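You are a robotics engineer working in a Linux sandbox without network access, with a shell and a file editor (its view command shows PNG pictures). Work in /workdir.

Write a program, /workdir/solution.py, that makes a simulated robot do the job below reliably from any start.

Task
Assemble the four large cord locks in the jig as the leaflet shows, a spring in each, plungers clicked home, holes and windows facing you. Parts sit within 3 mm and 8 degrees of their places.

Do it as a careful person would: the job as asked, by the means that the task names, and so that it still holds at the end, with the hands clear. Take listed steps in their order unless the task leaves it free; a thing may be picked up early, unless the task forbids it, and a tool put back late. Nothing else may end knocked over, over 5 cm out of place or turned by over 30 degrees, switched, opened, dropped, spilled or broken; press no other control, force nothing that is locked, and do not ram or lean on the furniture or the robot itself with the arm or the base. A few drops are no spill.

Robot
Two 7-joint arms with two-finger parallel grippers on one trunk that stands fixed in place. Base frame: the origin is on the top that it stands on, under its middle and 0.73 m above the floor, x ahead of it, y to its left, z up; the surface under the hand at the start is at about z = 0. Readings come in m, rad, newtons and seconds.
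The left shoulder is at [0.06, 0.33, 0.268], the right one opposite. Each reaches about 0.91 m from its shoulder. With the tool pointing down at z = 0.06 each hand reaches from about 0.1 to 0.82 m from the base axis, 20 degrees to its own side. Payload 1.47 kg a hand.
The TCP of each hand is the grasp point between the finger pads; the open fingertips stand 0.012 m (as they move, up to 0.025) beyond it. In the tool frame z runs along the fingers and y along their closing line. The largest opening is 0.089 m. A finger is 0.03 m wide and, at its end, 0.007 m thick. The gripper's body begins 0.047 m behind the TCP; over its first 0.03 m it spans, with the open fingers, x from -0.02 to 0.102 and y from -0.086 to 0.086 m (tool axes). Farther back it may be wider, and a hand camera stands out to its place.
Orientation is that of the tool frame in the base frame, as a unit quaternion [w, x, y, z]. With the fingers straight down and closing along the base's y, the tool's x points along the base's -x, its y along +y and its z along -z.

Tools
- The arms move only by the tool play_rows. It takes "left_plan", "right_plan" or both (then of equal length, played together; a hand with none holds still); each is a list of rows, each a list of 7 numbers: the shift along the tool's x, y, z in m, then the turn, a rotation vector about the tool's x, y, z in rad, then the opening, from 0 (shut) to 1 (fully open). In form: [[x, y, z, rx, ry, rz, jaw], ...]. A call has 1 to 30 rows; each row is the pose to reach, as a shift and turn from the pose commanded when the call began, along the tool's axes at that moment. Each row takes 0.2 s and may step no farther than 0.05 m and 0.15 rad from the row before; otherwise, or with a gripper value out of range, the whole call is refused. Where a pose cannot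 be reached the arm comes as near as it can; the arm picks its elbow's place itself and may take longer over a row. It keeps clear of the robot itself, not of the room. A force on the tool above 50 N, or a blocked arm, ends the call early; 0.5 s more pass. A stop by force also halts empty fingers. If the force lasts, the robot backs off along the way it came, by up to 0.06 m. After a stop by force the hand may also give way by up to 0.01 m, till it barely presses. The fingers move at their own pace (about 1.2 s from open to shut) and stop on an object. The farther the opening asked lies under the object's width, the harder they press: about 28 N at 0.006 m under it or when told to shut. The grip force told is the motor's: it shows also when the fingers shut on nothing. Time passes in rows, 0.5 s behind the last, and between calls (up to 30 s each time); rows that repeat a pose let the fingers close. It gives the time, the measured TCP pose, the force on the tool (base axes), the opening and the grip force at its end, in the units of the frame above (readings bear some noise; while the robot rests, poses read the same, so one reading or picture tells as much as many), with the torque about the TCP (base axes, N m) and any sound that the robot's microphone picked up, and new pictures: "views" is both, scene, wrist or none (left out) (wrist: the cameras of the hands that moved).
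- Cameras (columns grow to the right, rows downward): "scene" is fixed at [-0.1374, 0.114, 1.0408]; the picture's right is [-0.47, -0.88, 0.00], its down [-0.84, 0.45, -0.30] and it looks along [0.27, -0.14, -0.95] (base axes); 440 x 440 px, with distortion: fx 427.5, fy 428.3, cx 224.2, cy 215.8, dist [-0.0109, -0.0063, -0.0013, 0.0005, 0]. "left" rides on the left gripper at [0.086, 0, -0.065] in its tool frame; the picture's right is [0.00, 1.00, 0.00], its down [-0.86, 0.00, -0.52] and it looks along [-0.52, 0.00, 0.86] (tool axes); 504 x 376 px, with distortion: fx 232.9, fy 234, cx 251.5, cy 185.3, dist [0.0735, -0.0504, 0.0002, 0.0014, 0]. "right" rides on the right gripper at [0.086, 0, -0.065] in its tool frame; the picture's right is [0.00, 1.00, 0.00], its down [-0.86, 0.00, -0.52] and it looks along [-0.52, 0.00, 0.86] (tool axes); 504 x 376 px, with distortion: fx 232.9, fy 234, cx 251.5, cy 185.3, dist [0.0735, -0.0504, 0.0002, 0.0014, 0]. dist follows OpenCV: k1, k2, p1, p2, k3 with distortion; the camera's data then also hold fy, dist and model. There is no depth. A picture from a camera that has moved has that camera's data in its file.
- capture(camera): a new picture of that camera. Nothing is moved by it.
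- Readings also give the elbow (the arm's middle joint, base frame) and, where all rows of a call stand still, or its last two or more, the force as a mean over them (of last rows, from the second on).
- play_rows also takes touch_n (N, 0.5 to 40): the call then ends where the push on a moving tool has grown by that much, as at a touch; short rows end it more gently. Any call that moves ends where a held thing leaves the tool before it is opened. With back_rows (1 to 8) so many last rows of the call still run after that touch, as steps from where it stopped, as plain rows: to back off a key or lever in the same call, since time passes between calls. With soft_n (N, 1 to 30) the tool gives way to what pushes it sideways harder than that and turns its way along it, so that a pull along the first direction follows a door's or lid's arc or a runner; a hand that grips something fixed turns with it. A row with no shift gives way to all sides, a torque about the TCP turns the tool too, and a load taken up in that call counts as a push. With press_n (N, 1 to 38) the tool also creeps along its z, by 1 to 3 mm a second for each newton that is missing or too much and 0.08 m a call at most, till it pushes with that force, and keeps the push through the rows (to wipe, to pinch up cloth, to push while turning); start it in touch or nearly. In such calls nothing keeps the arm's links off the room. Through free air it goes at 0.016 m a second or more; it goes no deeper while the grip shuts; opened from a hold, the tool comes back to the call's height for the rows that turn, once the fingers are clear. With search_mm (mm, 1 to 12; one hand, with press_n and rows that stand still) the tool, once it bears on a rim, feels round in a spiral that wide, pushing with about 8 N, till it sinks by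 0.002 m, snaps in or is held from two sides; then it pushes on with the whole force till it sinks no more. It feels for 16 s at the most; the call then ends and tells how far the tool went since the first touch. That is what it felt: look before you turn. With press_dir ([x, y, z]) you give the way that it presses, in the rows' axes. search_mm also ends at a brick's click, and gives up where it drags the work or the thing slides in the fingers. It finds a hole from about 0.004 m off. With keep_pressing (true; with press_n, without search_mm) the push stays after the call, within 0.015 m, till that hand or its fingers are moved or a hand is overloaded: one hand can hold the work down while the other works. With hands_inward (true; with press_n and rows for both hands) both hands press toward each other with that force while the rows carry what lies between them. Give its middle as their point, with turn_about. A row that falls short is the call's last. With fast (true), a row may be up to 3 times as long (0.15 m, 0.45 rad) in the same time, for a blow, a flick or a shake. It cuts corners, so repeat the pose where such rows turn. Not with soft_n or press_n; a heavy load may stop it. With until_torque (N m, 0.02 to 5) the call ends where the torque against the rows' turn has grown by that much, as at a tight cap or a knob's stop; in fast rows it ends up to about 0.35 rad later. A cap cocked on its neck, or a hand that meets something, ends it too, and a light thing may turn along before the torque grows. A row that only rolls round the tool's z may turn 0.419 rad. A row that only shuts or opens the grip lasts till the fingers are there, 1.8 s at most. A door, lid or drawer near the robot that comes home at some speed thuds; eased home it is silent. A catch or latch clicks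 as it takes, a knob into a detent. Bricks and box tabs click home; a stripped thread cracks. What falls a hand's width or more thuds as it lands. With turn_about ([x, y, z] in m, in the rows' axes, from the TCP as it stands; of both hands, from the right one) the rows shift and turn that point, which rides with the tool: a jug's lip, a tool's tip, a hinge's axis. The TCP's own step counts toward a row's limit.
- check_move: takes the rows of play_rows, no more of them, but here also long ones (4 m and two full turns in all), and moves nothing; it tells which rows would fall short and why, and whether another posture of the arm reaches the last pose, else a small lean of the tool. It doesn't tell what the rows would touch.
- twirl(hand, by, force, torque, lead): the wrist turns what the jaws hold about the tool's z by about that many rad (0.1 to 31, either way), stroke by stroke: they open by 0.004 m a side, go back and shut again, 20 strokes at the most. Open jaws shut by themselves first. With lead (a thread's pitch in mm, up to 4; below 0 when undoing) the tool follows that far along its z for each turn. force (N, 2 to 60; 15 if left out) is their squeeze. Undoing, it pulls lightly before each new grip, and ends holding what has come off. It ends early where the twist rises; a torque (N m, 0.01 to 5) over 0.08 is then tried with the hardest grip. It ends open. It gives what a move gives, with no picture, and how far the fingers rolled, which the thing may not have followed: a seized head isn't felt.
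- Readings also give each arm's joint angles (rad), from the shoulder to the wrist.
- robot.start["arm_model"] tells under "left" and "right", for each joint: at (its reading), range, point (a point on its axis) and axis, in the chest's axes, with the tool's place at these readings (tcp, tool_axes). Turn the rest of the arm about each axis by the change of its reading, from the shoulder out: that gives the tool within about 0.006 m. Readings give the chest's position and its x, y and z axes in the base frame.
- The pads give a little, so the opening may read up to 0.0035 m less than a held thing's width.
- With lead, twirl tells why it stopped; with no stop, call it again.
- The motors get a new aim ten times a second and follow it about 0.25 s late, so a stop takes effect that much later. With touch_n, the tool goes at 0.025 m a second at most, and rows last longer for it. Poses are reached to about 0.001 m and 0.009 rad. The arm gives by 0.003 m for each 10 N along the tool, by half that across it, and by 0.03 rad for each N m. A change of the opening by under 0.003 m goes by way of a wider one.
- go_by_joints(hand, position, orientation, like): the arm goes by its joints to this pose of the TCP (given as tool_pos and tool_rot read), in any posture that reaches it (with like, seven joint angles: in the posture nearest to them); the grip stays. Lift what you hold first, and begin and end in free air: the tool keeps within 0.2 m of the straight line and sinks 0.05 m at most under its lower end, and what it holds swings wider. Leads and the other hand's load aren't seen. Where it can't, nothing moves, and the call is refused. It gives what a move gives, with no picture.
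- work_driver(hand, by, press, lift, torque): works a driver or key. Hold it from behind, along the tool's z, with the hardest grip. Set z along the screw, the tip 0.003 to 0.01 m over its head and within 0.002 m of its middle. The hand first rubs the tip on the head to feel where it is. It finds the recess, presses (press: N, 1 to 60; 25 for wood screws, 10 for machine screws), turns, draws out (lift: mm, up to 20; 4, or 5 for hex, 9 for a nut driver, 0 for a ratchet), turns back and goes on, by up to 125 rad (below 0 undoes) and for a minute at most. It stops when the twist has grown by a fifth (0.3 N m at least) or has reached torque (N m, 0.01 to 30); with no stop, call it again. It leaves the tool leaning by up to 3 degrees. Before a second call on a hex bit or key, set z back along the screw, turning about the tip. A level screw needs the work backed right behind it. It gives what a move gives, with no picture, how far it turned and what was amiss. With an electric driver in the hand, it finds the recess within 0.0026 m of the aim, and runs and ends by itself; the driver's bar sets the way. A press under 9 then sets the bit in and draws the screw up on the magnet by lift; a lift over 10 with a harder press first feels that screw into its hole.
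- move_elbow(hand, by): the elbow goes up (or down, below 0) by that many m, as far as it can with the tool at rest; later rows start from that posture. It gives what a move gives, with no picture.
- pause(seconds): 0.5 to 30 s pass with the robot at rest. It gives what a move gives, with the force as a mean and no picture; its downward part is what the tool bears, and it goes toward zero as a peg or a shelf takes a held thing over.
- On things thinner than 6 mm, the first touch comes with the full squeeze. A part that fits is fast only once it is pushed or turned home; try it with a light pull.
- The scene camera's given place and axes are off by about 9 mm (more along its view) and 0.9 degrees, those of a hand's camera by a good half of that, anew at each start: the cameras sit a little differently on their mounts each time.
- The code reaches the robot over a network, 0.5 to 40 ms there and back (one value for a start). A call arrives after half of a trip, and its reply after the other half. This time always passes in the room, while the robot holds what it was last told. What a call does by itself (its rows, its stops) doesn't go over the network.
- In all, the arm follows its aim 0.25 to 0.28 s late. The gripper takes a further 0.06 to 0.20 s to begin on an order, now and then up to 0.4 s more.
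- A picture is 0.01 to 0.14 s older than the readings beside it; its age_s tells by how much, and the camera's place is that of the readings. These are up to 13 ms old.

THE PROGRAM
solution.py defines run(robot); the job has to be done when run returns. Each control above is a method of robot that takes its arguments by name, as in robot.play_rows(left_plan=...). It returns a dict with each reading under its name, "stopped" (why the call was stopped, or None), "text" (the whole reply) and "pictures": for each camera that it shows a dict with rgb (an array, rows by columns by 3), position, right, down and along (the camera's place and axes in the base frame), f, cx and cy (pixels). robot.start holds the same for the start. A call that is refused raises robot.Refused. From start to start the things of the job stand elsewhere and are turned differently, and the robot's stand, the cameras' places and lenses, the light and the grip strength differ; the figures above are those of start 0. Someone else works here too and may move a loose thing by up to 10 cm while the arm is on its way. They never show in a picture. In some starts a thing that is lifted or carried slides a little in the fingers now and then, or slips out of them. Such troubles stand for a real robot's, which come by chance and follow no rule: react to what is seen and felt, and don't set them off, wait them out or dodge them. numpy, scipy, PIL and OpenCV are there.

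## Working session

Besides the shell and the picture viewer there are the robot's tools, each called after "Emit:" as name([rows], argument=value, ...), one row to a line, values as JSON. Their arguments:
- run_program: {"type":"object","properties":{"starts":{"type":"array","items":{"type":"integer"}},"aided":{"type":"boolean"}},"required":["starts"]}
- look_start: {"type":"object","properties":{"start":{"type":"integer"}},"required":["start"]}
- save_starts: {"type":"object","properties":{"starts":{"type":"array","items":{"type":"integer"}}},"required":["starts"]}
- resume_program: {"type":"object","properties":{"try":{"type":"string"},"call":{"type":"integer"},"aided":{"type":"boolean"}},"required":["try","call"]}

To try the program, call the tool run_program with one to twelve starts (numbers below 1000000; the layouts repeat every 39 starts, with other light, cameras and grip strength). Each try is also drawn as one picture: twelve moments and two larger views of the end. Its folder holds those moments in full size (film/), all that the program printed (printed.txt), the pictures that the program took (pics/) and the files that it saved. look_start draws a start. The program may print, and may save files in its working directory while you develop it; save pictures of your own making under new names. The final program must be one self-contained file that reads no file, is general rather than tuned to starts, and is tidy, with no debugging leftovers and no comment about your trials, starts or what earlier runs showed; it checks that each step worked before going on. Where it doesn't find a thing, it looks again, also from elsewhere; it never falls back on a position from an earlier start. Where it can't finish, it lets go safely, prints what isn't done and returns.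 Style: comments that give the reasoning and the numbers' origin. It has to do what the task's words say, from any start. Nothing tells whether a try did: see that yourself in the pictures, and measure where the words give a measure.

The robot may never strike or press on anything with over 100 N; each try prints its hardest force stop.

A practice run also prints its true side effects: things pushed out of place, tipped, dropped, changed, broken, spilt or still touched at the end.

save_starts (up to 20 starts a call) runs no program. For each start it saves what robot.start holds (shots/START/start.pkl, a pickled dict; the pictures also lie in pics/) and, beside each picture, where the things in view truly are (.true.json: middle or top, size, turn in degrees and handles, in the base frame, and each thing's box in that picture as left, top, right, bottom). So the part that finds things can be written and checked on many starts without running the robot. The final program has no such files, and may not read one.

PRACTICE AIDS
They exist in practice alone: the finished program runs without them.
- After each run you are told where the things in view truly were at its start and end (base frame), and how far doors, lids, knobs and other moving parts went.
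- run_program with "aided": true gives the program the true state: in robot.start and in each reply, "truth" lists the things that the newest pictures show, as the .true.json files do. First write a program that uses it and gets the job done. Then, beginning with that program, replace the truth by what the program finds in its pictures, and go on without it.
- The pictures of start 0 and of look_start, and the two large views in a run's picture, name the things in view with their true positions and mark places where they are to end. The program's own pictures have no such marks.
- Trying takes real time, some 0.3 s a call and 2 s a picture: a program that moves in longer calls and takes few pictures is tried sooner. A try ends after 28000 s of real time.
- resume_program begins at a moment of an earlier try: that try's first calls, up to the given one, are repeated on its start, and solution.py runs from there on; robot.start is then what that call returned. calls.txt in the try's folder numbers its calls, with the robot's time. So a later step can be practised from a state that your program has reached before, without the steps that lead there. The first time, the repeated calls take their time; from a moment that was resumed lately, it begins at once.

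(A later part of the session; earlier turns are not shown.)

Emit:
run_program(starts=[181,220,154,155,159,162,171,172,174,179,182,189], aided=true)

```text
start 181: the program ran to its end; ended at 1007 s after 426 calls; force stops 0; side effects: none; picture: runs/031_start181/film.png
truly, at the start (base frame, m): large lock shell middle [0.215, 0.434, 0.011], turned 32.0 degrees; large lock shell middle [0.318, 0.541, 0.011], turned -54.0 degrees; lock spring middle [0.233, 0.314, 0.007], turned -23.0 degrees; large lock shell middle [0.127, 0.712, 0.011], turned 128.0 degrees; lock spring middle [0.321, 0.364, 0.007], turned -136.0 degrees; large lock shell middle [0.288, 0.642, 0.011], turned 163.0 degrees; lock spring middle [0.291, 0.233, 0.007], turned -105.0 degrees; large lock plunger middle [0.338, 0.314, 0.01], turned 179.0 degrees; large lock plunger middle [0.285, 0.108, 0.01], turned 0.0 degrees; large lock plunger middle [0.14, 0.543, 0.01], turned -30.0 degrees; large lock plunger middle [0.233, 0.179, 0.01], turned 64.0 degrees; blue buckle body middle [0.376, -0.043, 0.006], turned -84.0 degrees; yellow buckle body middle [0.294, 0.03, 0.006], turned -104.0 degrees; cord spool middle [0.555, -0.005, 0.038], turned -52.0 degrees; black buckle body middle [0.294, -0.042, 0.007], turned -82.0 degrees; cord spool middle [0.575, 0.15, 0.038], turned -160.0 degrees
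truly, at the end (base frame, m): large lock shell middle [0.265, 0.494, 0.026], turned -91.0 degrees; large lock shell middle [0.264, 0.444, 0.026], turned -90.0 degrees; lock spring middle [0.263, 0.394, 0.024], turned -97.0 degrees; large lock shell middle [0.263, 0.394, 0.026], turned 91.0 degrees; large lock shell middle [0.265, 0.345, 0.026], turned 92.0 degrees; large lock plunger middle [0.265, 0.494, 0.037], turned 91.0 degrees; large lock plunger middle [0.265, 0.345, 0.037], turned -89.0 degrees; large lock plunger middle [0.263, 0.395, 0.037], turned -90.0 degrees; large lock plunger middle [0.264, 0.444, 0.037], turned 89.0 degrees; stock carton middle [0.585, 0.703, 0.147], turned -85.0 degrees; stock carton middle [0.585, 0.697, 0.105], turned -89.0 degrees; stock carton middle [0.585, 0.703, 0.063], turned -93.0 degrees; cord lock leaflet middle [0.547, 0.427, 0.133], turned -91.0 degrees; spring block middle [0.36, 0.42, 0.006], turned -90.0 degrees; stock carton middle [0.585, 0.697, 0.021], turned -88.0 degrees
The spring in shell 1 leans; rocking the shell.
The spring in shell 3 leans; rocking the shell.
All four locks are assembled.

start 220: the program ran to its end; ended at 1194 s after 493 calls; force stops 0; side effects: none; picture: runs/031_start220/film.png
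truly, at the start (base frame, m): large lock shell middle [0.215, 0.434, 0.011], turned 32.0 degrees; large lock shell middle [0.318, 0.541, 0.011], turned -54.0 degrees; large lock shell middle [0.127, 0.712, 0.011], turned 128.0 degrees; lock spring middle [0.321, 0.364, 0.007], turned -136.0 degrees; large lock shell middle [0.288, 0.642, 0.011], turned 163.0 degrees; lock spring middle [0.291, 0.233, 0.007], turned -105.0 degrees; large lock plunger middle [0.338, 0.314, 0.01], turned 179.0 degrees; large lock plunger middle [0.285, 0.108, 0.01], turned 0.0 degrees; large lock plunger middle [0.14, 0.543, 0.01], turned -30.0 degrees; large lock plunger middle [0.233, 0.179, 0.01], turned 64.0 degrees; cord spool middle [0.555, -0.005, 0.038], turned -52.0 degrees; cord spool middle [0.575, 0.15, 0.038], turned -160.0 degrees; cord spool middle [0.615, 0.07, 0.038], turned -104.0 degrees; blue buckle body middle [0.376, -0.043, 0.006], turned -84.0 degrees; yellow buckle body middle [0.294, 0.03, 0.006], turned -104.0 degrees; black buckle body middle [0.294, -0.042, 0.007], turned -82.0 degrees
truly, at the end (base frame, m): large lock shell middle [0.263, 0.495, 0.026], turned -90.0 degrees; large lock shell middle [0.265, 0.444, 0.026], turned -90.0 degrees; lock spring middle [0.264, 0.394, 0.024], turned -7.0 degrees; large lock shell middle [0.264, 0.394, 0.026], turned 91.0 degrees; large lock shell middle [0.263, 0.345, 0.026], turned 91.0 degrees; large lock plunger middle [0.263, 0.495, 0.037], turned -91.0 degrees; large lock plunger middle [0.264, 0.345, 0.037], turned 90.0 degrees; large lock plunger middle [0.264, 0.394, 0.037], turned -91.0 degrees; large lock plunger middle [0.265, 0.444, 0.037], turned 89.0 degrees; stock carton middle [0.585,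 0.697, 0.105], turned -89.0 degrees; stock carton middle [0.585, 0.703, 0.063], turned -93.0 degrees; cord lock leaflet middle [0.547, 0.427, 0.133], turned -91.0 degrees; spring block middle [0.36, 0.42, 0.006], turned -90.0 degrees; stock carton middle [0.585, 0.697, 0.021], turned -88.0 degrees
All four locks are assembled.

start 154: the program ran to its end; ended at 2791 s after 2285 calls; force stops 0; side effects: none; picture: runs/031_start154/film.png
truly, at the start (base frame, m): large lock shell middle [0.316, 0.362, 0.011], turned -113.0 degrees; lock spring middle [0.228, 0.225, 0.007], turned -150.0 degrees; large lock shell middle [0.3, 0.241, 0.011], turned 140.0 degrees; lock spring middle [0.232, -0.003, 0.007], turned 22.0 degrees; large lock shell middle [0.119, 0.066, 0.011], turned 60.0 degrees; lock spring middle [0.3, 0.034, 0.007], turned -46.0 degrees; large lock shell middle [0.214, 0.151, 0.011], turned -82.0 degrees; lock spring middle [0.339, -0.14, 0.007], turned 142.0 degrees; large lock plunger middle [0.168, -0.079, 0.01], turned -173.0 degrees; large lock plunger middle [0.266, -0.266, 0.01], turned -93.0 degrees; large lock plunger middle [0.405, 0.045, 0.01], turned -164.0 degrees; large lock plunger middle [0.192, 0.11, 0.01], turned -56.0 degrees; stock carton middle [0.585, 0.353, 0.147], turned -85.0 degrees; stock carton middle [0.585, 0.347, 0.105], turned -89.0 degrees; stock carton middle [0.585, 0.353, 0.063], turned -93.0 degrees; stock carton middle [0.585, 0.347, 0.021], turned -88.0 degrees
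truly, at the end (base frame, m): large lock shell middle [0.264, 0.044, 0.026], turned -90.0 degrees; large lock shell middle [0.266, -0.006, 0.026], turned 90.0 degrees; large lock shell middle [0.265, 0.146, 0.026], turned 90.0 degrees; large lock shell middle [0.265, 0.096, 0.026], turned -92.0 degrees; large lock plunger middle [0.264, 0.044, 0.037], turned -90.0 degrees; large lock plunger middle [0.273, -0.271, 0.01], turned -52.0 degrees; large lock plunger middle [0.265, 0.146, 0.037], turned -91.0 degrees; large lock plunger middle [0.265, 0.096, 0.037], turned -91.0 degrees; yellow buckle body middle [0.294, -0.32, 0.006], turned -104.0 degrees; green buckle body middle [0.213, -0.317, 0.006], turned -95.0 degrees; black buckle body middle [0.294, -0.392, 0.007], turned -82.0 degrees; red buckle body middle [0.203, -0.392, 0.006], turned -80.0 degrees; blue buckle body middle [0.376, -0.393, 0.006], turned -84.0 degrees; spring block middle [0.36, 0.07, 0.006], turned -90.0 degrees; buckle leaflet middle [0.554, -0.63, 0.133], turned -90.0 degrees; cord lock leaflet middle [0.539, 0.065, 0.133], turned -90.0 degrees
Setback: the steel spring is not where it was.
The spring in shell 1 leans; rocking the shell.
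Setback: the steel spring is not where it was.
Setback: the beige plunger slipped out of the fingers.
Setback: the left arm was stopped on its way.
Setback: the beige plunger will not stand up.
Setback: the beige plunger will not stand up.
Setback: the beige plunger slipped out of the fingers.
WATCHDOG

start 155: the program ran to its end; ended at 860 s after 350 calls; force stops 0; side effects: none; picture: runs/031_start155/film.png
truly, at the start (base frame, m): large lock shell middle [0.223, 0.032, 0.011], turned 171.0 degrees; large lock shell middle [0.383, 0.293, 0.011], turned 131.0 degrees; lock spring middle [0.444, 0.213, 0.007], turned -157.0 degrees; large lock shell middle [0.234, 0.155, 0.011], turned -109.0 degrees; lock spring middle [0.225, -0.054, 0.007], turned -116.0 degrees; large lock shell middle [0.349, 0.407, 0.011], turned 144.0 degrees; lock spring middle [0.409, 0.229, 0.007], turned -91.0 degrees; large lock plunger middle [0.326, -0.077, 0.01], turned 75.0 degrees; large lock plunger middle [0.121, 0.014, 0.01], turned -5.0 degrees; large lock plunger middle [0.128, 0.179, 0.01], turned -31.0 degrees; large lock plunger middle [0.125, 0.138, 0.01], turned 97.0 degrees; cord lock leaflet middle [0.604, 0.12, 0.133], turned -90.0 degrees; spring block middle [0.41, 0.12, 0.006], turned -90.0 degrees; cord spool middle [0.625, -0.15, 0.038], turned -160.0 degrees; stock carton middle [0.635, 0.403, 0.147], turned -85.0 degrees; stock carton middle [0.635, 0.397, 0.105], turned -89.0 degrees
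truly, at the end (base frame, m): large lock shell middle [0.314, 0.095, 0.026], turned -90.0 degrees; lock spring middle [0.314, 0.095, 0.024], turned 45.0 degrees; large lock shell middle [0.315, 0.145, 0.026], turned 90.0 degrees; large lock shell middle [0.316, 0.195, 0.026], turned -91.0 degrees; large lock shell middle [0.316, 0.044, 0.026], turned 88.0 degrees; large lock plunger middle [0.314, 0.095, 0.037], turned -90.0 degrees; large lock plunger middle [0.316, 0.044, 0.037], turned 90.0 degrees; large lock plunger middle [0.316, 0.195, 0.037], turned 89.0 degrees; large lock plunger middle [0.315, 0.145, 0.037], turned 91.0 degrees; buckle leaflet middle [0.604, -0.58, 0.133], turned -90.0 degrees; stock carton middle [0.635, 0.403, 0.147], turned -85.0 degrees; stock carton middle [0.635, 0.397, 0.105], turned -89.0 degrees; black buckle body middle [0.344, -0.342, 0.007], turned -82.0 degrees; red buckle body middle [0.253, -0.342, 0.006], turned -80.0 degrees; stock carton middle [0.635, 0.403, 0.063], turned -93.0 degrees
All four locks are assembled.

start 159: the program ran to its end; ended at 796 s after 326 calls; force stops 0; side effects: none; picture: runs/031_start159/film.png
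truly, at the start (base frame, m): large lock shell middle [0.451, 0.58, 0.011], turned -152.0 degrees; lock spring middle [0.235, 0.413, 0.007], turned -124.0 degrees; large lock shell middle [0.376, 0.73, 0.011], turned -111.0 degrees; lock spring middle [0.244, 0.194, 0.007], turned -56.0 degrees; large lock shell middle [0.454, 0.644, 0.011], turned 76.0 degrees; large lock shell middle [0.232, 0.504, 0.011], turned -166.0 degrees; large lock plunger middle [0.353, 0.381, 0.01], turned -77.0 degrees; large lock plunger middle [0.399, 0.062, 0.01], turned -77.0 degrees; large lock plunger middle [0.328, 0.172, 0.01], turned -136.0 degrees; large lock plunger middle [0.343, 0.249, 0.01], turned 85.0 degrees; cord spool middle [0.605, -0.005, 0.038], turned -52.0 degrees; blue buckle body middle [0.426, -0.043, 0.006], turned -84.0 degrees; cord spool middle [0.665, 0.07, 0.038], turned -104.0 degrees; spring block middle [0.41, 0.42, 0.006], turned -90.0 degrees; cord spool middle [0.625, 0.15, 0.038], turned -160.0 degrees; cord lock leaflet middle [0.608, 0.415, 0.133], turned -89.0 degrees
truly, at the end (base frame, m): large lock shell middle [0.315, 0.496, 0.026], turned 91.0 degrees; large lock shell middle [0.316, 0.346, 0.026], turned 90.0 degrees; lock spring middle [0.315, 0.395, 0.024], turned -85.0 degrees; large lock shell middle [0.315, 0.394, 0.026], turned -91.0 degrees; large lock shell middle [0.315, 0.444, 0.026], turned 89.0 degrees; large lock plunger middle [0.315, 0.394, 0.037], turned -87.0 degrees; large lock plunger middle [0.316, 0.346, 0.037], turned -91.0 degrees; large lock plunger middle [0.315, 0.496, 0.037], turned -91.0 degrees; large lock plunger middle [0.315, 0.444, 0.037], turned 90.0 degrees; stock carton middle [0.635, 0.703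, 0.147], turned -85.0 degrees; stock carton middle [0.635, 0.697, 0.105], turned -89.0 degrees; spring block middle [0.41, 0.42, 0.006], turned -90.0 degrees; stock carton middle [0.635, 0.703, 0.063], turned -93.0 degrees; cord lock leaflet middle [0.608, 0.415, 0.133], turned -89.0 degrees; stock carton middle [0.635, 0.697, 0.021], turned -88.0 degrees
All four locks are assembled.

start 162: the program ran to its end; ended at 936 s after 388 calls; force stops 0; side effects: none; picture: runs/031_start162/film.png
truly, at the start (base frame, m): large lock shell middle [0.401, 0.298, 0.011], turned 18.0 degrees; lock spring middle [0.208, 0.027, 0.007], turned -90.0 degrees; large lock shell middle [0.172, 0.353, 0.011], turned 89.0 degrees; lock spring middle [0.178, 0.017, 0.007], turned 77.0 degrees; large lock shell middle [0.232, 0.28, 0.011], turned -94.0 degrees; lock spring middle [0.388, -0.034, 0.007], turned -151.0 degrees; large lock shell middle [0.174, 0.158, 0.011], turned -91.0 degrees; lock spring middle [0.216, 0.001, 0.007], turned -41.0 degrees; large lock plunger middle [0.209, -0.131, 0.01], turned 139.0 degrees; large lock plunger middle [0.352, 0.08, 0.01], turned -139.0 degrees; large lock plunger middle [0.278, -0.094, 0.01], turned 176.0 degrees; large lock plunger middle [0.389, -0.196, 0.01], turned 18.0 degrees; cord lock leaflet middle [0.593, 0.117, 0.133], turned -91.0 degrees; spring block middle [0.41, 0.12, 0.006], turned -90.0 degrees; stock carton middle [0.635, 0.403, 0.147], turned -85.0 degrees; cord spool middle [0.625, -0.15, 0.038], turned -160.0 degrees
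truly, at the end (base frame, m): large lock shell middle [0.315, 0.095, 0.026], turned 91.0 degrees; large lock shell middle [0.316, 0.045, 0.026], turned 89.0 degrees; large lock shell middle [0.316, 0.195, 0.026], turned -91.0 degrees; lock spring middle [0.315, 0.095, 0.024], turned 6.0 degrees; large lock shell middle [0.315, 0.145, 0.026], turned -91.0 degrees; large lock plunger middle [0.315, 0.095, 0.037], turned 91.0 degrees; large lock plunger middle [0.315, 0.145, 0.037], turned -89.0 degrees; large lock plunger middle [0.316, 0.195, 0.037], turned -90.0 degrees; large lock plunger middle [0.316, 0.045, 0.037], turned 91.0 degrees; buckle leaflet middle [0.604, -0.58, 0.133], turned -90.0 degrees; stock carton middle [0.635, 0.403, 0.147], turned -85.0 degrees; stock carton middle [0.635, 0.397, 0.105], turned -89.0 degrees; black buckle body middle [0.344, -0.342, 0.007], turned -82.0 degrees; blue buckle body middle [0.426, -0.343, 0.006], turned -84.0 degrees; stock carton middle [0.635, 0.403, 0.063], turned -93.0 degrees; red buckle body middle [0.253, -0.342, 0.006], turned -80.0 degrees
The black shell in nest 3 is turned by 84 degrees; turning it back.
Setback: the plunger does not enter shell 1.
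All four locks are assembled.

start 171: the program ran to its end; ended at 1097 s after 460 calls; force stops 0; side effects: none; picture: runs/031_start171/film.png
truly, at the start (base frame, m): large lock shell middle [0.18, 0.403, 0.011], turned 119.0 degrees; lock spring middle [0.2, 0.149, 0.007], turned 53.0 degrees; large lock shell middle [0.206, 0.315, 0.011], turned -121.0 degrees; large lock shell middle [0.088, 0.413, 0.011], turned 140.0 degrees; lock spring middle [0.227, 0.405, 0.007], turned 144.0 degrees; large lock shell middle [0.365, 0.576, 0.011], turned -40.0 degrees; lock spring middle [0.229, 0.08, 0.007], turned 68.0 degrees; large lock plunger middle [0.317, 0.327, 0.01], turned 112.0 degrees; large lock plunger middle [0.282, 0.152, 0.01], turned -114.0 degrees; large lock plunger middle [0.356, 0.506, 0.01], turned -73.0 degrees; large lock plunger middle [0.182, 0.256, 0.01], turned 26.0 degrees; cord spool middle [0.575, 0.1, 0.038], turned -160.0 degrees; cord spool middle [0.555, -0.055, 0.038], turned -52.0 degrees; cord spool middle [0.615, 0.02, 0.038], turned -104.0 degrees; blue buckle body middle [0.376, -0.093, 0.006], turned -84.0 degrees; yellow buckle body middle [0.294, -0.02, 0.006], turned -104.0 degrees
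truly, at the end (base frame, m): large lock shell middle [0.266, 0.445, 0.026], turned -90.0 degrees; large lock shell middle [0.264, 0.395, 0.026], turned -90.0 degrees; large lock shell middle [0.264, 0.345, 0.026], turned 91.0 degrees; lock spring middle [0.264, 0.395, 0.024], turned 123.0 degrees; large lock shell middle [0.266, 0.295, 0.026], turned -87.0 degrees; large lock plunger middle [0.266, 0.445, 0.037], turned 90.0 degrees; large lock plunger middle [0.264, 0.395, 0.037], turned -90.0 degrees; large lock plunger middle [0.264, 0.345, 0.037], turned 90.0 degrees; large lock plunger middle [0.226, 0.13, 0.01], turned 46.0 degrees; stock carton middle [0.585, 0.653, 0.147], turned -85.0 degrees; stock carton middle [0.585, 0.647, 0.105], turned -89.0 degrees; stock carton middle [0.585, 0.653, 0.063], turned -93.0 degrees; stock carton middle [0.585, 0.647, 0.021], turned -88.0 degrees; cord lock leaflet middle [0.522, 0.371, 0.133], turned -90.0 degrees; spring block middle [0.36, 0.37, 0.006], turned -90.0 degrees; buckle leaflet middle [0.554, -0.33, 0.133], turned -90.0 degrees
The spring in shell 4 leans; rocking the shell.
Setback: shell 4 cannot be gripped.
The spring in shell 4 leans; rocking the shell.
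Setback: shell 4 cannot be gripped.
Not done: the shell of lock 4, the spring of lock 4, the plunger of lock 4.

start 172: the program ran to its end; ended at 1488 s after 616 calls; force stops 0; side effects: none; picture: runs/031_start172/film.png
truly, at the start (base frame, m): large lock shell middle [0.131, 0.083, 0.011], turned 60.0 degrees; lock spring middle [0.34, 0.393, 0.007], turned -5.0 degrees; large lock shell middle [0.245, 0.247, 0.011], turned -19.0 degrees; large lock shell middle [0.338, 0.296, 0.011], turned -45.0 degrees; lock spring middle [0.307, 0.184, 0.007], turned 45.0 degrees; large lock shell middle [0.21, 0.081, 0.011], turned -27.0 degrees; lock spring middle [0.313, 0.061, 0.007], turned 1.0 degrees; large lock plunger middle [0.382, -0.046, 0.01], turned 109.0 degrees; large lock plunger middle [0.301, 0.118, 0.01], turned 78.0 degrees; large lock plunger middle [0.068, -0.118, 0.01], turned 3.0 degrees; large lock plunger middle [0.231, -0.102, 0.01], turned -17.0 degrees; stock carton middle [0.585, 0.353, 0.147], turned -85.0 degrees; stock carton middle [0.585, 0.347, 0.105], turned -89.0 degrees; stock carton middle [0.585, 0.353, 0.063], turned -93.0 degrees; cord lock leaflet middle [0.554, 0.07, 0.133], turned -90.0 degrees; stock carton middle [0.585, 0.347, 0.021], turned -88.0 degrees
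truly, at the end (base frame, m): large lock shell middle [0.265, 0.144, 0.026], turned 89.0 degrees; lock spring middle [0.265, -0.005, 0.024], turned 149.0 degrees; large lock shell middle [0.265, -0.005, 0.026], turned 92.0 degrees; large lock shell middle [0.266, 0.045, 0.026], turned -91.0 degrees; large lock shell middle [0.266, 0.095, 0.026], turned 90.0 degrees; large lock plunger middle [0.185, 0.11, 0.01], turned 99.0 degrees; large lock plunger middle [0.181, 0.048, 0.01], turned 102.0 degrees; large lock plunger middle [0.068, -0.118, 0.01], turned 3.0 degrees; large lock plunger middle [0.231, -0.102, 0.01], turned -17.0 degrees; buckle leaflet middle [0.554, -0.63, 0.133], turned -90.0 degrees; stock carton middle [0.585, 0.353, 0.147], turned -85.0 degrees; stock carton middle [0.585, 0.347, 0.105], turned -89.0 degrees; cord spool middle [0.555, -0.355, 0.038], turned -52.0 degrees; stock carton middle [0.585, 0.353, 0.063], turned -93.0 degrees
Setback: the left arm was stopped on its way.
Setback: the left arm was stopped on its way.
Setback: the fingers got no proper hold of the steel spring.
The spring in shell 1 leans; rocking the shell.
Setback: the black plunger slipped out of the fingers.
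Setback: the plunger has turned in the fingers.
Setback: the fingers got no proper hold of the beige plunger.
Setback: the beige plunger slipped out of the fingers.
Setback: the plunger does not enter shell 2.
Not done: the plunger of lock 1, the plunger of lock 2, the plunger of lock 3, the plunger of lock 4.

start 174: the program ran to its end; ended at 761 s after 315 calls; force stops 0; side effects: none; picture: runs/031_start174/film.png
truly, at the start (base frame, m): large lock shell middle [0.207, 0.166, 0.011], turned 173.0 degrees; lock spring middle [0.258, 0.357, 0.007], turned 74.0 degrees; large lock shell middle [0.178, 0.054, 0.011], turned -73.0 degrees; large lock shell middle [0.309, 0.03, 0.011], turned 179.0 degrees; lock spring middle [0.295, -0.105, 0.007], turned -47.0 degrees; large lock shell middle [0.31, 0.287, 0.011], turned 87.0 degrees; large lock plunger middle [0.235, -0.097, 0.01], turned -168.0 degrees; large lock plunger middle [0.22, 0.085, 0.01], turned -150.0 degrees; large lock plunger middle [0.367, -0.116, 0.01], turned 43.0 degrees; large lock plunger middle [0.188, -0.2, 0.01], turned 122.0 degrees; cord lock leaflet middle [0.554, 0.07, 0.133], turned -90.0 degrees; spring block middle [0.36, 0.07, 0.006], turned -90.0 degrees; stock carton middle [0.585, 0.353, 0.147], turned -85.0 degrees; stock carton middle [0.585, 0.347, 0.105], turned -89.0 degrees; stock carton middle [0.585, 0.353, 0.063], turned -93.0 degrees; stock carton middle [0.585, 0.347, 0.021], turned -88.0 degrees
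truly, at the end (base frame, m): large lock shell middle [0.266, 0.145, 0.026], turned -92.0 degrees; large lock shell middle [0.267, 0.095, 0.026], turned -91.0 degrees; large lock shell middle [0.265, 0.045, 0.026], turned -90.0 degrees; lock spring middle [0.265, 0.045, 0.024], turned 74.0 degrees; large lock shell middle [0.265, -0.005, 0.026], turned 88.0 degrees; large lock plunger middle [0.266, 0.145, 0.037], turned -91.0 degrees; large lock plunger middle [0.267, 0.095, 0.037], turned 90.0 degrees; large lock plunger middle [0.265, 0.045, 0.037], turned 90.0 degrees; large lock plunger middle [0.265, -0.005, 0.037], turned -90.0 degrees; buckle leaflet middle [0.554, -0.63, 0.133], turned -90.0 degrees; stock carton middle [0.585, 0.353, 0.147], turned -85.0 degrees; stock carton middle [0.585, 0.347, 0.105], turned -89.0 degrees; red buckle body middle [0.203, -0.392, 0.006], turned -80.0 degrees; stock carton middle [0.585, 0.353, 0.063], turned -93.0 degrees
All four locks are assembled.

start 179: the program ran to its end; ended at 918 s after 390 calls; force stops 0; side effects: none; picture: runs/031_start179/film.png
truly, at the start (base frame, m): large lock shell middle [0.273, 0.455, 0.011], turned -171.0 degrees; lock spring middle [0.443, 0.2, 0.007], turned 175.0 degrees; large lock shell middle [0.425, 0.602, 0.011], turned 111.0 degrees; lock spring middle [0.254, 0.354, 0.007], turned -114.0 degrees; large lock shell middle [0.22, 0.448, 0.011], turned 95.0 degrees; lock spring middle [0.477, 0.437, 0.007], turned 171.0 degrees; large lock shell middle [0.457, 0.38, 0.011], turned 84.0 degrees; large lock plunger middle [0.317, 0.179, 0.01], turned -136.0 degrees; large lock plunger middle [0.226, 0.295, 0.01], turned -35.0 degrees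; large lock plunger middle [0.368, 0.147, 0.01], turned -169.0 degrees; large lock plunger middle [0.278, 0.211, 0.01], turned 158.0 degrees; cord spool middle [0.605, -0.055, 0.038], turned -52.0 degrees; blue buckle body middle [0.426, -0.093, 0.006], turned -84.0 degrees; spring block middle [0.41, 0.37, 0.006], turned -90.0 degrees; yellow buckle body middle [0.344, -0.02, 0.006], turned -104.0 degrees; cord lock leaflet middle [0.604, 0.37, 0.133], turned -90.0 degrees
truly, at the end (base frame, m): large lock shell middle [0.314, 0.345, 0.026], turned 89.0 degrees; lock spring middle [0.314, 0.345, 0.024], turned -8.0 degrees; large lock shell middle [0.314, 0.295, 0.026], turned 92.0 degrees; large lock shell middle [0.315, 0.445, 0.026], turned 92.0 degrees; large lock shell middle [0.313, 0.395, 0.026], turned -92.0 degrees; large lock plunger middle [0.315, 0.445, 0.037], turned -90.0 degrees; large lock plunger middle [0.314, 0.295, 0.037], turned 91.0 degrees; large lock plunger middle [0.314, 0.345, 0.037], turned 91.0 degrees; large lock plunger middle [0.314, 0.395, 0.037], turned -89.0 degrees; stock carton middle [0.635, 0.653, 0.147], turned -85.0 degrees; stock carton middle [0.635, 0.647, 0.105], turned -89.0 degrees; stock carton middle [0.635, 0.653, 0.063], turned -93.0 degrees; stock carton middle [0.635, 0.647, 0.021], turned -88.0 degrees; spring block middle [0.41, 0.37, 0.006], turned -90.0 degrees; cord lock leaflet middle [0.604, 0.37, 0.133], turned -90.0 degrees
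The spring in shell 4 leans; rocking the shell.
All four locks are assembled.

start 182: the program ran to its end; ended at 873 s after 374 calls; force stops 1, the hardest at 54 N; side effects: none; picture: runs/031_start182/film.png
truly, at the start (base frame, m): large lock shell middle [0.25, 0.522, 0.011], turned -102.0 degrees; lock spring middle [0.197, 0.296, 0.007], turned -17.0 degrees; large lock shell middle [0.339, 0.652, 0.011], turned -24.0 degrees; lock spring middle [0.275, 0.223, 0.007], turned 115.0 degrees; large lock shell middle [0.173, 0.522, 0.011], turned -15.0 degrees; large lock shell middle [0.413, 0.658, 0.011], turned 116.0 degrees; large lock plunger middle [0.119, 0.4, 0.01], turned -49.0 degrees; large lock plunger middle [0.3, 0.172, 0.01], turned -47.0 degrees; large lock plunger middle [0.351, 0.378, 0.01], turned -83.0 degrees; large lock plunger middle [0.36, 0.194, 0.01], turned 87.0 degrees; yellow buckle body middle [0.344, 0.08, 0.006], turned -104.0 degrees; black buckle body middle [0.344, 0.008, 0.007], turned -82.0 degrees; blue buckle body middle [0.426, 0.007, 0.006], turned -84.0 degrees; green buckle body middle [0.263, 0.083, 0.006], turned -95.0 degrees; red buckle body middle [0.253, 0.008, 0.006], turned -80.0 degrees; cord spool middle [0.605, 0.045, 0.038], turned -52.0 degrees
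truly, at the end (base frame, m): large lock shell middle [0.315, 0.495, 0.026], turned -89.0 degrees; large lock shell middle [0.316, 0.444, 0.026], turned -88.0 degrees; lock spring middle [0.316, 0.444, 0.024], turned -74.0 degrees; large lock shell middle [0.316, 0.395, 0.026], turned 89.0 degrees; large lock plunger middle [0.316, 0.444, 0.037], turned -90.0 degrees; large lock plunger middle [0.316, 0.395, 0.037], turned 90.0 degrees; stock carton middle [0.635, 0.753, 0.147], turned -85.0 degrees; cord lock leaflet middle [0.564, 0.463, 0.133], turned -90.0 degrees; spring block middle [0.41, 0.47, 0.006], turned -90.0 degrees
Setback: the right arm was stopped on its way.
The spring in shell 3 leans; rocking the shell.
All four locks are assembled.

start 189: the program did not end by itself; ended at 765 s after 313 calls; force stops 0; side effects: none; picture: runs/031_start189/film.png
truly, at the start (base frame, m): large lock shell middle [0.473, 0.417, 0.011], turned -77.0 degrees; large lock shell middle [0.242, 0.458, 0.011], turned -158.0 degrees; lock spring middle [0.359, 0.512, 0.007], turned -156.0 degrees; large lock shell middle [0.404, 0.554, 0.011], turned -89.0 degrees; lock spring middle [0.406, 0.279, 0.007], turned -18.0 degrees; large lock shell middle [0.269, 0.553, 0.011], turned 162.0 degrees; lock spring middle [0.259, 0.27, 0.007], turned 121.0 degrees; large lock plunger middle [0.355, 0.291, 0.01], turned 17.0 degrees; large lock plunger middle [0.254, 0.33, 0.01], turned -53.0 degrees; large lock plunger middle [0.219, 0.306, 0.01], turned 90.0 degrees; large lock plunger middle [0.397, 0.231, 0.01], turned -135.0 degrees; cord lock leaflet middle [0.604, 0.37, 0.133], turned -90.0 degrees; spring block middle [0.41, 0.37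, 0.006], turned -90.0 degrees; stock carton middle [0.635, 0.653, 0.147], turned -85.0 degrees; stock carton middle [0.635, 0.647, 0.105], turned -89.0 degrees; stock carton middle [0.635, 0.653, 0.063], turned -93.0 degrees
truly, at the end (base frame, m): large lock shell middle [0.315, 0.445, 0.026], turned 91.0 degrees; large lock shell middle [0.315, 0.396, 0.026], turned -90.0 degrees; large lock shell middle [0.316, 0.344, 0.026], turned -90.0 degrees; large lock plunger middle [0.356, 0.19, 0.01], turned 37.0 degrees; large lock plunger middle [0.254, 0.33, 0.01], turned -53.0 degrees; large lock plunger middle [0.219, 0.306, 0.01], turned 90.0 degrees; large lock plunger middle [0.397, 0.231, 0.01], turned -135.0 degrees; spring block middle [0.41, 0.37, 0.006], turned -90.0 degrees; yellow buckle body middle [0.344, -0.02, 0.006], turned -104.0 degrees; cord lock leaflet middle [0.604, 0.37, 0.133], turned -90.0 degrees
The spring in shell 4 leans; rocking the shell.
The spring in shell 4 leans; rocking the shell.
```

```bash
cd /workdir; ls runs/031_start189; tail -5 runs/031_start189/printed.txt; tail -8 runs/031_start189/trace.txt | cut -c1-260; tail -3 runs/031_start189/calls.txt | cut -c1-300; echo; python ev.py 031_start171 | tail -22 | cut -c1-700
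```

```text
calls.txt
film
film.png
pics
printed.txt
solution.py
trace.txt
The spring in shell 4 leans; rocking the shell.
The spring in shell 4 leans; rocking the shell.
       add seen black plunger [218.6 304.5   9.5] b10.5 -> black plunger [219.2 305.4   9.5] b50.0 y89.8 hs0.75 es3.39
310 [844+2.6] do/attempt/take_turn/fetch/find/study/go_close t755 l 16 [218.8 313.3  84.3] [130.2  33.3] o 0.0442 g 0.0 F [0.5, -0.2, -0.5] 
311 [847+3.4] do/attempt/take_turn/fetch/find/study/go_close t759 l 16 [221.8 336.   59.7] [83.  37.9] o 0.0442 g 0.1 F [-0.1, 0.5, -0.7] 
     #92 plunger [0.219, 0.306, 0.01] y-90 t0 
       add seen black plunger [219.6 306.7   9.5] b7.8 -> black plunger [219.3 305.5   9.5] b50.0 y89.7 hs0.76 es3.91
313 [852+4.6] do/attempt/take_turn/fetch/find/study/go_close t764 l 20 [206.8 334.2  59.6] [112.7  37.9] o 0.0442 g 0.0 F [-0.5, 0.1, -0.5] 
     #93 plunger [0.219, 0.306, 0.01] y-90 t0 
       add seen black plunger [218.5 307.1   9.5] b10.8 -> black plunger [219.3 305.5   9.5] b50.0 y-89.9 hs0.76 es4.05
311 759.1 s play_rows
312 760.0 s check_move
313 764.5 s play_rows

 c stsp(228.5,80.3)b8.5 c stsp(228.8,81.1)b7.7 stsp(229.2,80.9)b6.3 239:GRIP(l230,78,32,150,6 o 0.0071 g 5.5) 243:DO(l268,295,75,-180,6)
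 250:The spring in shell 4 leans; rocking the shell.
 c c besh(266.5,296.5)b9.9 c besh(265.3,295.5)b5.7 256:Setback: shell 4 cannot be gripped.
 c besh(265.7,296.6)b9.1 265:The spring in shell 4 leans; rocking the shell.
 c c besh(265.9,296.4)b9.5 269:Setback: shell 4 cannot be gripped.
 c besh(265.9,296.4)b9.8 c besh(264.8,295.2)b7.0 280:The spring in shell 4 leans; rocking the shell.
 c c besh(265.7,296.6)b8.9 284:Setback: shell 4 cannot be gripped.
 c besh(265.7,296.2)b9.8 293:The spring in shell 4 leans; rocking the shell.
 c c besh(265.9,296.5)b8.9 297:Setback: shell 4 cannot be gripped.
 c besh(265.9,296.6)b9.9 306:The spring in shell 4 leans; rocking the shell.
 c c besh(266.5,296.5)b9.1 310:Setback: shell 4 cannot be gripped.
 c besh(266.,296.6)b8.8 319:The spring in shell 4 leans; rocking the shell.
 c c besh(265.9,296.5)b9.3 323:Setback: shell 4 cannot be gripped.
 c besh(265.9,296.6)b9.5 c besh(264.5,295.2)b6.3 334:The spring in shell 4 leans; rocking the shell.
 c c besh(265.8,296.6)b9.6 338:Setback: shell 4 cannot be gripped.
 c besh(266.,296.6)b10.0 347:The spring in shell 4 leans; rocking the shell.
 c c besh(265.4,296.6)b9.7 351:Setback: shell 4 cannot be gripped.
 c blpl(315.2,329.2)b7.2 c blpl(317.7,329.4)b11.6 c c blpl(315.5,326.2)b9.5 c blpl(315.5,327.3)b6.6 c c blpl(317.1,327.8)b8.6 blpl(316.5,327.5)b8.0 369:GRIP(l316,326,38,-170,-0 o 0.014 g 11.3) 'snap' 376:DO(l267,445,66,168,0)
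 X c bepl(180.5,257.6)b10.0 c bepl(182.7,258.3)b13.1 c bepl(181.9,256.1)b7.8 c bepl(181.3,256.1)b5.6 c bepl(180.1,256.8)b9.4 c bepl(183.5,257.4)b5.4 bepl(181.9,258.)b11.2 399:GRIP(l186,248,36,117,25 o 0.0145 g 12.5) 404:DOWN(l232,124,37,137,25)
 c bepl(280.5,153.4)b11.9 c bepl(280.2,152.5)b11.6 c bepl(281.2,154.1)b13.1 c bepl(283.4,152.9)b10.0 c c bepl(281.8,152.7)b6.8 bepl(281.5,152.6)b8.9 421:GRIP(l282,152,38,168,-0 o 0.014 g 11.9) 'snap' 428:DO(l265,395,65,-168,-0)
 c blpl(355.1,505.7)b13.3 c blpl(357.6,506.5)b12.2 c c blpl(355.6,507.1)b7.8 c blpl(356.4,507.2)b11.8 blpl(355.6,507.)b11.2 446:GRIP(l349,505,37,-175,0 o 0.0139 g 11.7) 'snap' 454:DO(l272,344,64,-12,0)
 P
```

```bash
cd /workdir; grep -n -B6 -A4 "stopped'" runs/031_start182/trace.txt | cut -c1-260 | grep -v "touch" | head -60 | tail -30; echo; python ev.py 031_start172 | tail -32 | cut -c1-600
```

```text
373-285 [798+2.0] do/attempt/take_turn/put_plunger/straight t692 l 6 [313.8 494.5  68.7] [-168.6   -0.3] o 0.014 g 11.6 F [-0.3, 0.1, -0.9] 
374:286 [800+2.0] do/attempt/take_turn/put_plunger/straight t694 l 2 [314.4 494.7  63.7] [-168.6   -0.3] o 0.014 g 12.1 F [-0.5, 0.2, 1.5] {'stopped': 'stopped in row 2 (left hand): the force on the tool changed by as much as was asked; the c', 'heard': 'snap'
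375-287 [802+0.9] do/attempt/take_turn/put_plunger/let_go/set_jaw t695 l 1 [313.1 494.   63.7] [-168.6   -0.3] o 0.0222 g 0.1 F [1.1, -0.8, -0.2] 
376-288 [803+1.0] do/attempt/take_turn/put_plunger/let_go/lift t697 l 6 [313.3 493.9  80.1] [-168.6   -0.3] o 0.0222 g 0.0 F [-0.1, -0.3, 0.6] 
377-289 [804+0.5] do/attempt/take_turn/check_plunger/inspect/raise_elbow move_elbow  [[0.0049, 0.3547, 0.5585], [0.0082, -0.3602, 0.5621]] t: 697.4 left_tool_pos: [0.3132, 0.4939, 0.08] left_tool_rot: [-0.002, 0.995, 0.099, 0.002] left_wri
378-291 [804+2.6] do/attempt/take_turn/check_plunger/inspect t700 l 11 [286.2 482.   86.3] [-155.    38.2] o 0.0605 g 0.0 F [0.2, -0.5, -0.5] 
--
411-     #96 plunger [0.119, 0.4, 0.01] y-49 t0 
412-       add seen black plunger [116.6 399.4   9.5] b12.0 -> black plunger [118.1 400.6   9.5] b50.0 y-49.8 hs0.96 es6.02
413-316 [856+1.7] do/attempt/take_turn/fetch/move_into_open/pick/grip/feel_for/straight t738 l 7 [126.8 407.1  34.5] [-139.9   33. ] o 0.0226 g 0.0 F [0.5, -0.1, 0.4] 
414-317 [858+1.5] do/attempt/take_turn/fetch/move_into_open/pick/grip/set_jaw t740 l 1 [126.8 407.   34.4] [-139.9   33. ] o 0.0145 g 11.8 F [1.1, -0.1, -0.3] 
415-318 [859+2.1] do/attempt/take_turn/fetch/move_into_open/pick/lift t742 l 8 [158.7 434.1  96.1] [-139.9   33. ] o 0.0145 g 11.4 F [-0.8, 0.5, 0.9] 
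416-320 [863+4.5] do/attempt/take_turn/fetch/move_into_open/set_down t747 l 17 [282.1 527.5  97.1] [-159.7   33.2] o 0.0145 g 11.2 F [0.8, -1.0, -0.4] 
417:321 [868+4.1] do/attempt/take_turn/fetch/move_into_open/set_down/feel_for/straight t751 l 15 [243.6 513.   34.4] [-159.7   33.2] o 0.0145 g 11.5 F [0.4, 0.6, -0.8] {'stopped': 'stopped in row 15 (left hand): the force on the tool changed by as much as was 
418-322 [872+1.1] do/attempt/take_turn/fetch/move_into_open/set_down/let_go/set_jaw t752 l 1 [243.6 513.   34.3] [-159.7   33.2] o 0.0222 g 0.2 F [-0.6, 0.2, 0.8] 
419-323 [873+1.3] do/attempt/take_turn/fetch/move_into_open/set_down/let_go/lift t754 l 6 [274.3 525.1  84.9] [-159.6   33.2] o 0.0222 g 0.0 F [0.8, 0.0, -0.4] 
420-325 [875+2.9] do/attempt/take_turn/fetch/find/study/go_close t758 l 15 [215.3 485.5  59. ] [-126.9   37.8] o 0.0444 g 0.0 F [-0.8, 0.9, -0.2] 
421-     #97 plunger [0.234, 0.509, 0.01] y-68 t0 
--
439-337 [911+1.4] do/attempt/take_turn/fetch/pick/grip/set_jaw t794 l 1 [233.7 509.4  36.8] [-170.4   -0.2] o 0.0139 g 11.1 F [0.4, -0.6, -0.7] 
440-338 [912+2.7] do/attempt/take_turn/fetch/pick/lift t796 l 7 [233.  509.5  92.7] [-170.4   -0.2] o 0.0139 g 11.7 F [-0.1, 0.3, 0.0] 
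441-340 [915+5.3] do/attempt/take_turn/put_plunger/bring_over t801 l 21 [316.1 444.7  77.6] [167.8  -0.3] o 0.0139 g 11.4 F [-0.5, 0.5, 0.8] 
442-     #102 shell [0.315, 0.445, 0.026] y-88 t0 tool[-0.8  0.3 51.7]; spring [0.316, 0.445, 0.024] y-74 t0 tool[ 0.2  0.1 53.7]; plunger [0.317, 0.445, 0.05] y-90 t0 tool[ 1.3 -0.1 27.7] held[-0.4  0.  27.4]
443-341 [921+1.3] do/attempt/take_turn/put_plunger/feel_for/straight t802 l 2 [316.7 445.1  68.7] [167.8  -0.3] o 0.0139 g 11.2 F [0.5, -0.1, 0.7] 
444-342 [922+2.0] do/attempt/take_turn/put_plunger/straight t804 l 6 [315.9 445.   68.7] [167.8  -0.3] o 0.0139 g 11.1 F [-0.1, 0.3, -0.3] 
445:343 [925+1.8] do/attempt/take_turn/put_plunger/straight t805 l 2 [316.1 445.2  63.6] [167.8  -0.3] o 0.0139 g 11.8 F [0.1, -0.1, -0.1] {'stopped': 'stopped in row 2 (left hand): the force on the tool changed by as much as was asked; the c', 'heard': 'snap'
446-344 [926+1.1] do/attempt/take_turn/put_plunger/let_go/set_jaw t807 l 1 [316.1 445.2  63.5] [167.8  -0.3] o 0.0217 g 0.1 F [-0.1, 0.4, -0.1] 
447-345 [927+1.6] do/attempt/take_turn/put_plunger/let_go/lift t808 l 6 [315.8 444.9  81.1] [167.8  -0.3] o 0.0217 g 0.0 F [0.2, -0.8, -0.4] 
448-347 [929+3.1] do/attempt/take_turn/check_plunger/inspect t812 l 13 [287.8 431.7  85.9] [-154.9   38.1] o 0.0603 g 0.0 F [0.6, 0.7, 0.5] 
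449-     #103 shell [0.316, 0.444, 0.026] y-88 t0; plunger [0.316, 0.444, 0.037] y-90 t0 

 c blpl(384.4,-48.6)b8.0 c c blpl(386.8,-44.5)b12.6 c 310:Setback: the left arm was stopped on its way.
 c blpl(387.1,-44.2)b12.4 c c 315:Setback: the left arm was stopped on its way.
 c blpl(383.6,-47.8)b10.5 c c blpl(386.6,-44.2)b12.1 c 323:Setback: the left arm was stopped on its way.
 c blpl(388.8,-48.)b12.0 c blpl(386.2,-43.6)b11.4 c blpl(383.5,-47.5)b9.0 c blpl(384.4,-48.8)b6.2 blpl(384.4,-48.6)b10.2 336:GRIP(l385,-46,41,-125,0 o 0.0145 g 15.3) 339:Setback: the plunger has turned in the fingers.
 344:DOWN(l187,112,40,-135,0)
 c 347:Setback: the left arm was stopped on its way.
 c bepl(301.,118.2)b8.0 c NO c bepl(299.8,115.2)b7.3 c bepl(301.8,119.6)b3.3 c bepl(301.9,116.4)b6.1 c bepl(302.9,116.9)b6.9 c c bepl(302.2,119.6)b7.0 bepl(300.6,118.1)b6.9 368:GRIP(l314,117,44,179,-0 o 0.0084 g 0.9) 369:GRIP(l315,117,43,179,-0 o 0.0226 g 0.0) 369:Setback: the fingers got no proper hold of the beige plunger.
 c bepl(299.4,115.1)b5.8 c bepl(300.9,117.)b5.9 c bepl(301.8,114.)b4.1 c bepl(302.2,113.9)b5.7 c bepl(302.1,117.3)b7.3 c bepl(303.6,117.2)b2.7 bepl(301.3,116.2)b7.5 388:GRIP(l317,114,42,174,6 o 0.0111 g 3.2) 389:Setback: the beige plunger slipped out of the fingers.
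 sl*8 c bepl(299.4,114.2)b5.5 c bepl(298.8,118.7)b7.3 c bepl(301.8,114.4)b5.9 c bepl(301.8,117.3)b6.4 c bepl(302.6,117.2)b4.0 c c bepl(299.4,115.7)b6.0 bepl(300.4,116.2)b7.7 426:GRIP(l316,115,39,173,6 o 0.0142 g 15.6) 431:Setback: the plunger does not enter shell 2.
 436:DOWN(l198,54,40,-160,6)
 c bepl(182.1,46.5)b3.1 c bepl(181.6,47.9)b4.0 c bepl(182.9,49.3)b3.5 c 447:Setback: the left arm was stopped on its way.
 c bepl(187.1,46.4)b7.8 c c bepl(183.7,49.3)b7.4 c 455:Setback: the left arm was stopped on its way.
 c bepl(180.6,48.5)b8.4 c bepl(181.1,44.5)b9.1 c c bepl(184.,49.6)b6.4 c c 466:Setback: the left arm was stopped on its way.
 c bepl(186.3,46.5)b9.6 c c bepl(183.8,49.)b5.4 c 474:Setback: the left arm was stopped on its way.
 c bepl(180.3,48.9)b9.6 c bepl(181.1,44.4)b8.2 c c 482:Setback: the left arm was stopped on its way.
 c blpl(188.2,113.4)b11.0 c c blpl(187.7,109.6)b11.5 c c 492:Setback: the left arm was stopped on its way.
 c blpl(183.7,107.)b11.3 c blpl(184.,111.2)b13.1 c 499:Setback: the left arm was stopped on its way.
 c blpl(188.6,113.8)b11.0 c blpl(182.5,111.2)b12.2 c 506:Setback: the left arm was stopped on its way.
 c blpl(183.4,106.6)b11.7 c blpl(184.,111.1)b12.5 c 513:Setback: the left arm was stopped on its way.
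 c blpl(188.4,113.7)b10.3 c 518:Setback: the left arm was stopped on its way.
 c blpl(183.1,106.9)b11.9 c blpl(184.3,111.4)b13.2 c 525:Setback: the left arm was stopped on its way.
 c blpl(188.2,113.5)b11.6 c c blpl(187.5,109.8)b12.1 c c 534:Setback: the left arm was stopped on its way.
 c blpl(183.6,106.8)b11.7 c blpl(184.2,110.9)b13.0 c 541:Setback: the left arm was stopped on its way.
 c c bepl(186.8,46.4)b9.6 c c bepl(184.2,49.8)b6.7 c bepl(180.5,48.7)b9.0 c 552:Setback: the left arm was stopped on its way.
 c bepl(181.1,44.4)b9.2 c bepl(180.7,48.8)b9.3 c 559:Setback: the left arm was stopped on its way.
 c bepl(184.1,49.5)b6.1 c c bepl(186.2,46.9)b11.1 c c bepl(181.,48.7)b8.7 c 570:Setback: the left arm was stopped on its way.
 c bepl(181.,44.2)b7.7 c bepl(180.2,48.7)b9.2 c 577:Setback: the left arm was stopped on its way.
 c bepl(183.6,49.)b5.5 c c bepl(186.5,46.9)b10.1 c c bepl(180.6,48.6)b8.9 c 588:Setback: the left arm was stopped on its way.
 c bepl(181.4,44.4)b8.2 c bepl(180.2,48.6)b10.1 c 595:Setback: the left arm was stopped on its way.
 c bepl(184.,49.5)b6.4 c c bepl(186.5,46.8)b10.2 c c bepl(181.,48.6)b8.7 c 606:Setback: the left arm was stopped on its way.
 c bepl(181.1,44.3)b8.6 c bepl(180.3,48.7)b9.6 c 613:Setback: the left arm was stopped on its way.
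 P
```

```bash
cd /workdir; grep -n -B3 "Setback: the left arm was stopped" runs/031_start172/trace.txt | cut -c1-330 | head -24; echo; grep -n -B5 -A3 "Setback: the right arm" runs/031_start182/trace.txt | cut -c1-300; echo; sed -n 1,400p runs/031_start189/trace.txt | grep -E "^[0-9]" | awk '{print $1,$2}' | tail -40 | tr '\n' ' '; dmesg 2>/dev/null | tail -3; free -m; ls -la runs/031_start189 runs/031_start182 | head -30
```

```text
60-       add seen beige shell [263.2  95.4  26. ] b8.2 -> beige shell [263.8  95.5  26. ] b50.0 y88.9 hs0.45 es0.00
61-49 [164+3.8] do/attempt/take_turn/check_shell/study_shell/study/go_close t120 l 22 [231.3  79.6  77.4] [-151.3   37.7] o 0.0574 g 0.0 F [-0.1, 0.8, -0.4] 
62-     #14 shell [0.264, 0.096, 0.026] y-90 t0 
63:Setback: the left arm was stopped on its way.
--
68-54 [175+2.1] do/attempt/take_turn/check_shell/study_shell/study/go_close t130 l 16 [268.7 116.2  77.9] [100.5  -0.3] o 0.0574 g 0.0 F [0.5, 0.4, -0.6] 
69-55 [177+3.8] do/attempt/take_turn/check_shell/study_shell/study/go_close t134 l 15 [284.4 125.6  68.2] [62.9 -0.2] o 0.0574 g 0.1 F [-0.2, -0.6, 0.0] 
70-     #16 shell [0.264, 0.096, 0.026] y-90 t0; plunger [0.301, 0.118, 0.01] y78 t0 
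71:Setback: the left arm was stopped on its way.
--
76-60 [190+3.3] do/attempt/take_turn/check_shell/study_shell/study/go_close t146 l 21 [261.7  87.1  84.6] [121.  23.] o 0.0574 g 0.1 F [-1.0, -0.9, 0.8] 
77-61 [193+3.7] do/attempt/take_turn/check_shell/study_shell/study/go_close t150 l 20 [233.4  83.4  76.4] [-160.6   37.7] o 0.0574 g 0.1 F [-0.1, -0.1, -0.3] 
78-     #18 shell [0.264, 0.096, 0.026] y-90 t0 
79:Setback: the left arm was stopped on its way.
--
123-95 [279+4.1] do/attempt/take_turn/check_shell/study_shell/study/go_close t226 l 20 [275.6  44.7  80.1] [67.2 -0.2] o 0.0582 g 0.0 F [0.4, 0.5, 0.6] 
124-96 [283+4.2] do/attempt/take_turn/check_shell/study_shell/study/go_close t230 l 19 [301.4  45.3  69. ] [-2.2 -0.3] o 0.0582 g 0.1 F [-0.2, 0.3, 0.1] 
125-     #30 shell [0.266, 0.045, 0.026] y89 t0; spring [0.313, 0.061, 0.007] y1 t0 
126:Setback: the left arm was stopped on its way.
--
167-126 [374+1.5] do/attempt/recover/lift t302 l 6 [315.3  61.   86. ] [178.9  -0.3] o 0.0148 g 0.0 F [0.1, -0.4, -0.5] 
168-128 [376+3.8] do/attempt/take_turn/fetch/find/study/go_close t306 l 16 [283.4  53.1  64.2] [-160.3   37.9] o 0.037 g 0.1 F [-0.3, -0.5, -0.2] 
169-     #40 shell [0.266, 0.045, 0.026] y89 t0; spring [0.313, 0.061, 0.007] y2 t0 
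170:Setback: the left arm was stopped on its way.

1-2 [6+4.6] do/attempt/locate_jig/park/move_high t8 r 30 [ 373.3 -602.5  324. ] [-87.6   6.1] o 0.0887 g 0.1 F [0.3, 0.8, 0.0] {'stopped': 'stopped in row 28 (right hand): the force on the tool passed its limit at 54 N (the readin'}
2:Setback: the right arm was stopped on its way.
3-4 [11+3.6] do/attempt/locate_jig t13 l 20 [248.9 618.6 204. ] [-152.6   -0.1] o 0.0892 g 0.0 F [-0.2, 0.0, 0.0] 
4-5 [15+4.9] do/attempt/locate_jig t18 l 20 [316.7 489.1 109.8] [90.2  0.2] o 0.0892 g 0.0 F [0.1, 0.0, 0.6] 
5-     #0  

253 [708+3.2] 254 [712+3.9] 255 [715+4.0] 256 [719+3.3] 257 [723+2.3] 259 [725+3.8] 260 [729+1.8] 261 [731+1.5] 262 [732+1.1] 263 [733+1.1] 265 [735+3.2] 267 [740+3.5] 269 [745+4.0] 271 [751+1.9] 272 [753+3.2] 274 [758+3.7] 276 [763+4.0] 277 [767+0.7] 279 [768+3.6] 281 [774+2.8] 282 [776+3.6] 284 [782+4.0] 286 [787+4.1] 288 [793+3.5] 290 [804+2.0] 291 [806+2.8] 292 [810+1.1] 293 [811+0.7] 294 [811+1.4] 296 [814+2.5] 297 [817+2.6] 298 [819+0.8] 299 [820+1.1] 301 [821+3.0] 302 [827+2.1] 304 [830+3.5] 306 [834+4.1] 308 [839+3.8] 310 [844+2.6] 311 [847+3.4]                total        used        free      shared  buff/cache   available
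Mem:            3984         339        3686          13         165        3645
Swap:              0           0           0
runs/031_start182:
total 63364
drwxr-xr-x   4 agent agent     4096 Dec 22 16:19 .
drwxr-xr-x 125 agent agent     4096 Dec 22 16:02 ..
-rw-r--r--   1 agent agent     8221 Jan  1  1970 calls.txt
drwxr-xr-x   2 agent agent     4096 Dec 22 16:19 film
-rw-r--r--   1 agent agent  1062427 Jan  1  1970 film.png
-rw-r--r--   1 agent agent 28601777 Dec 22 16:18 log_00.pkl
-rw-r--r--   1 agent agent 28635346 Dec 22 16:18 log_01.pkl
-rw-r--r--   1 agent agent  6304882 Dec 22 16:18 log_02.pkl
drwxr-xr-x   2 agent agent    12288 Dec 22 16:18 pics
-rw-r--r--   1 agent agent    40442 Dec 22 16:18 poses.pkl
-rw-r--r--   1 agent agent      125 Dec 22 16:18 printed.txt
-rw-r--r--   1 agent agent   120455 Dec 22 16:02 solution.py
-rw-r--r--   1 agent agent    57639 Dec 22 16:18 trace.txt

runs/031_start189:
total 1312
drwxr-xr-x   4 agent agent    4096 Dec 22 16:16 .
drwxr-xr-x 125 agent agent    4096 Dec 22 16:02 ..
-rw-r--r--   1 agent agent    6859 Jan  1  1970 calls.txt
drwxr-xr-x   2 agent agent    4096 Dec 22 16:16 film
-rw-r--r--   1 agent agent 1129813 Jan  1  1970 film.png
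drwxr-xr-x   2 agent agent   12288 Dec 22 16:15 pics
-rw-r--r--   1 agent agent      96 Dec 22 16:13 printed.txt
-rw-r--r--   1 agent agent  120455 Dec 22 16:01 solution.py
-rw-r--r--   1 agent agent   47270 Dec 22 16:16 trace.txt
```

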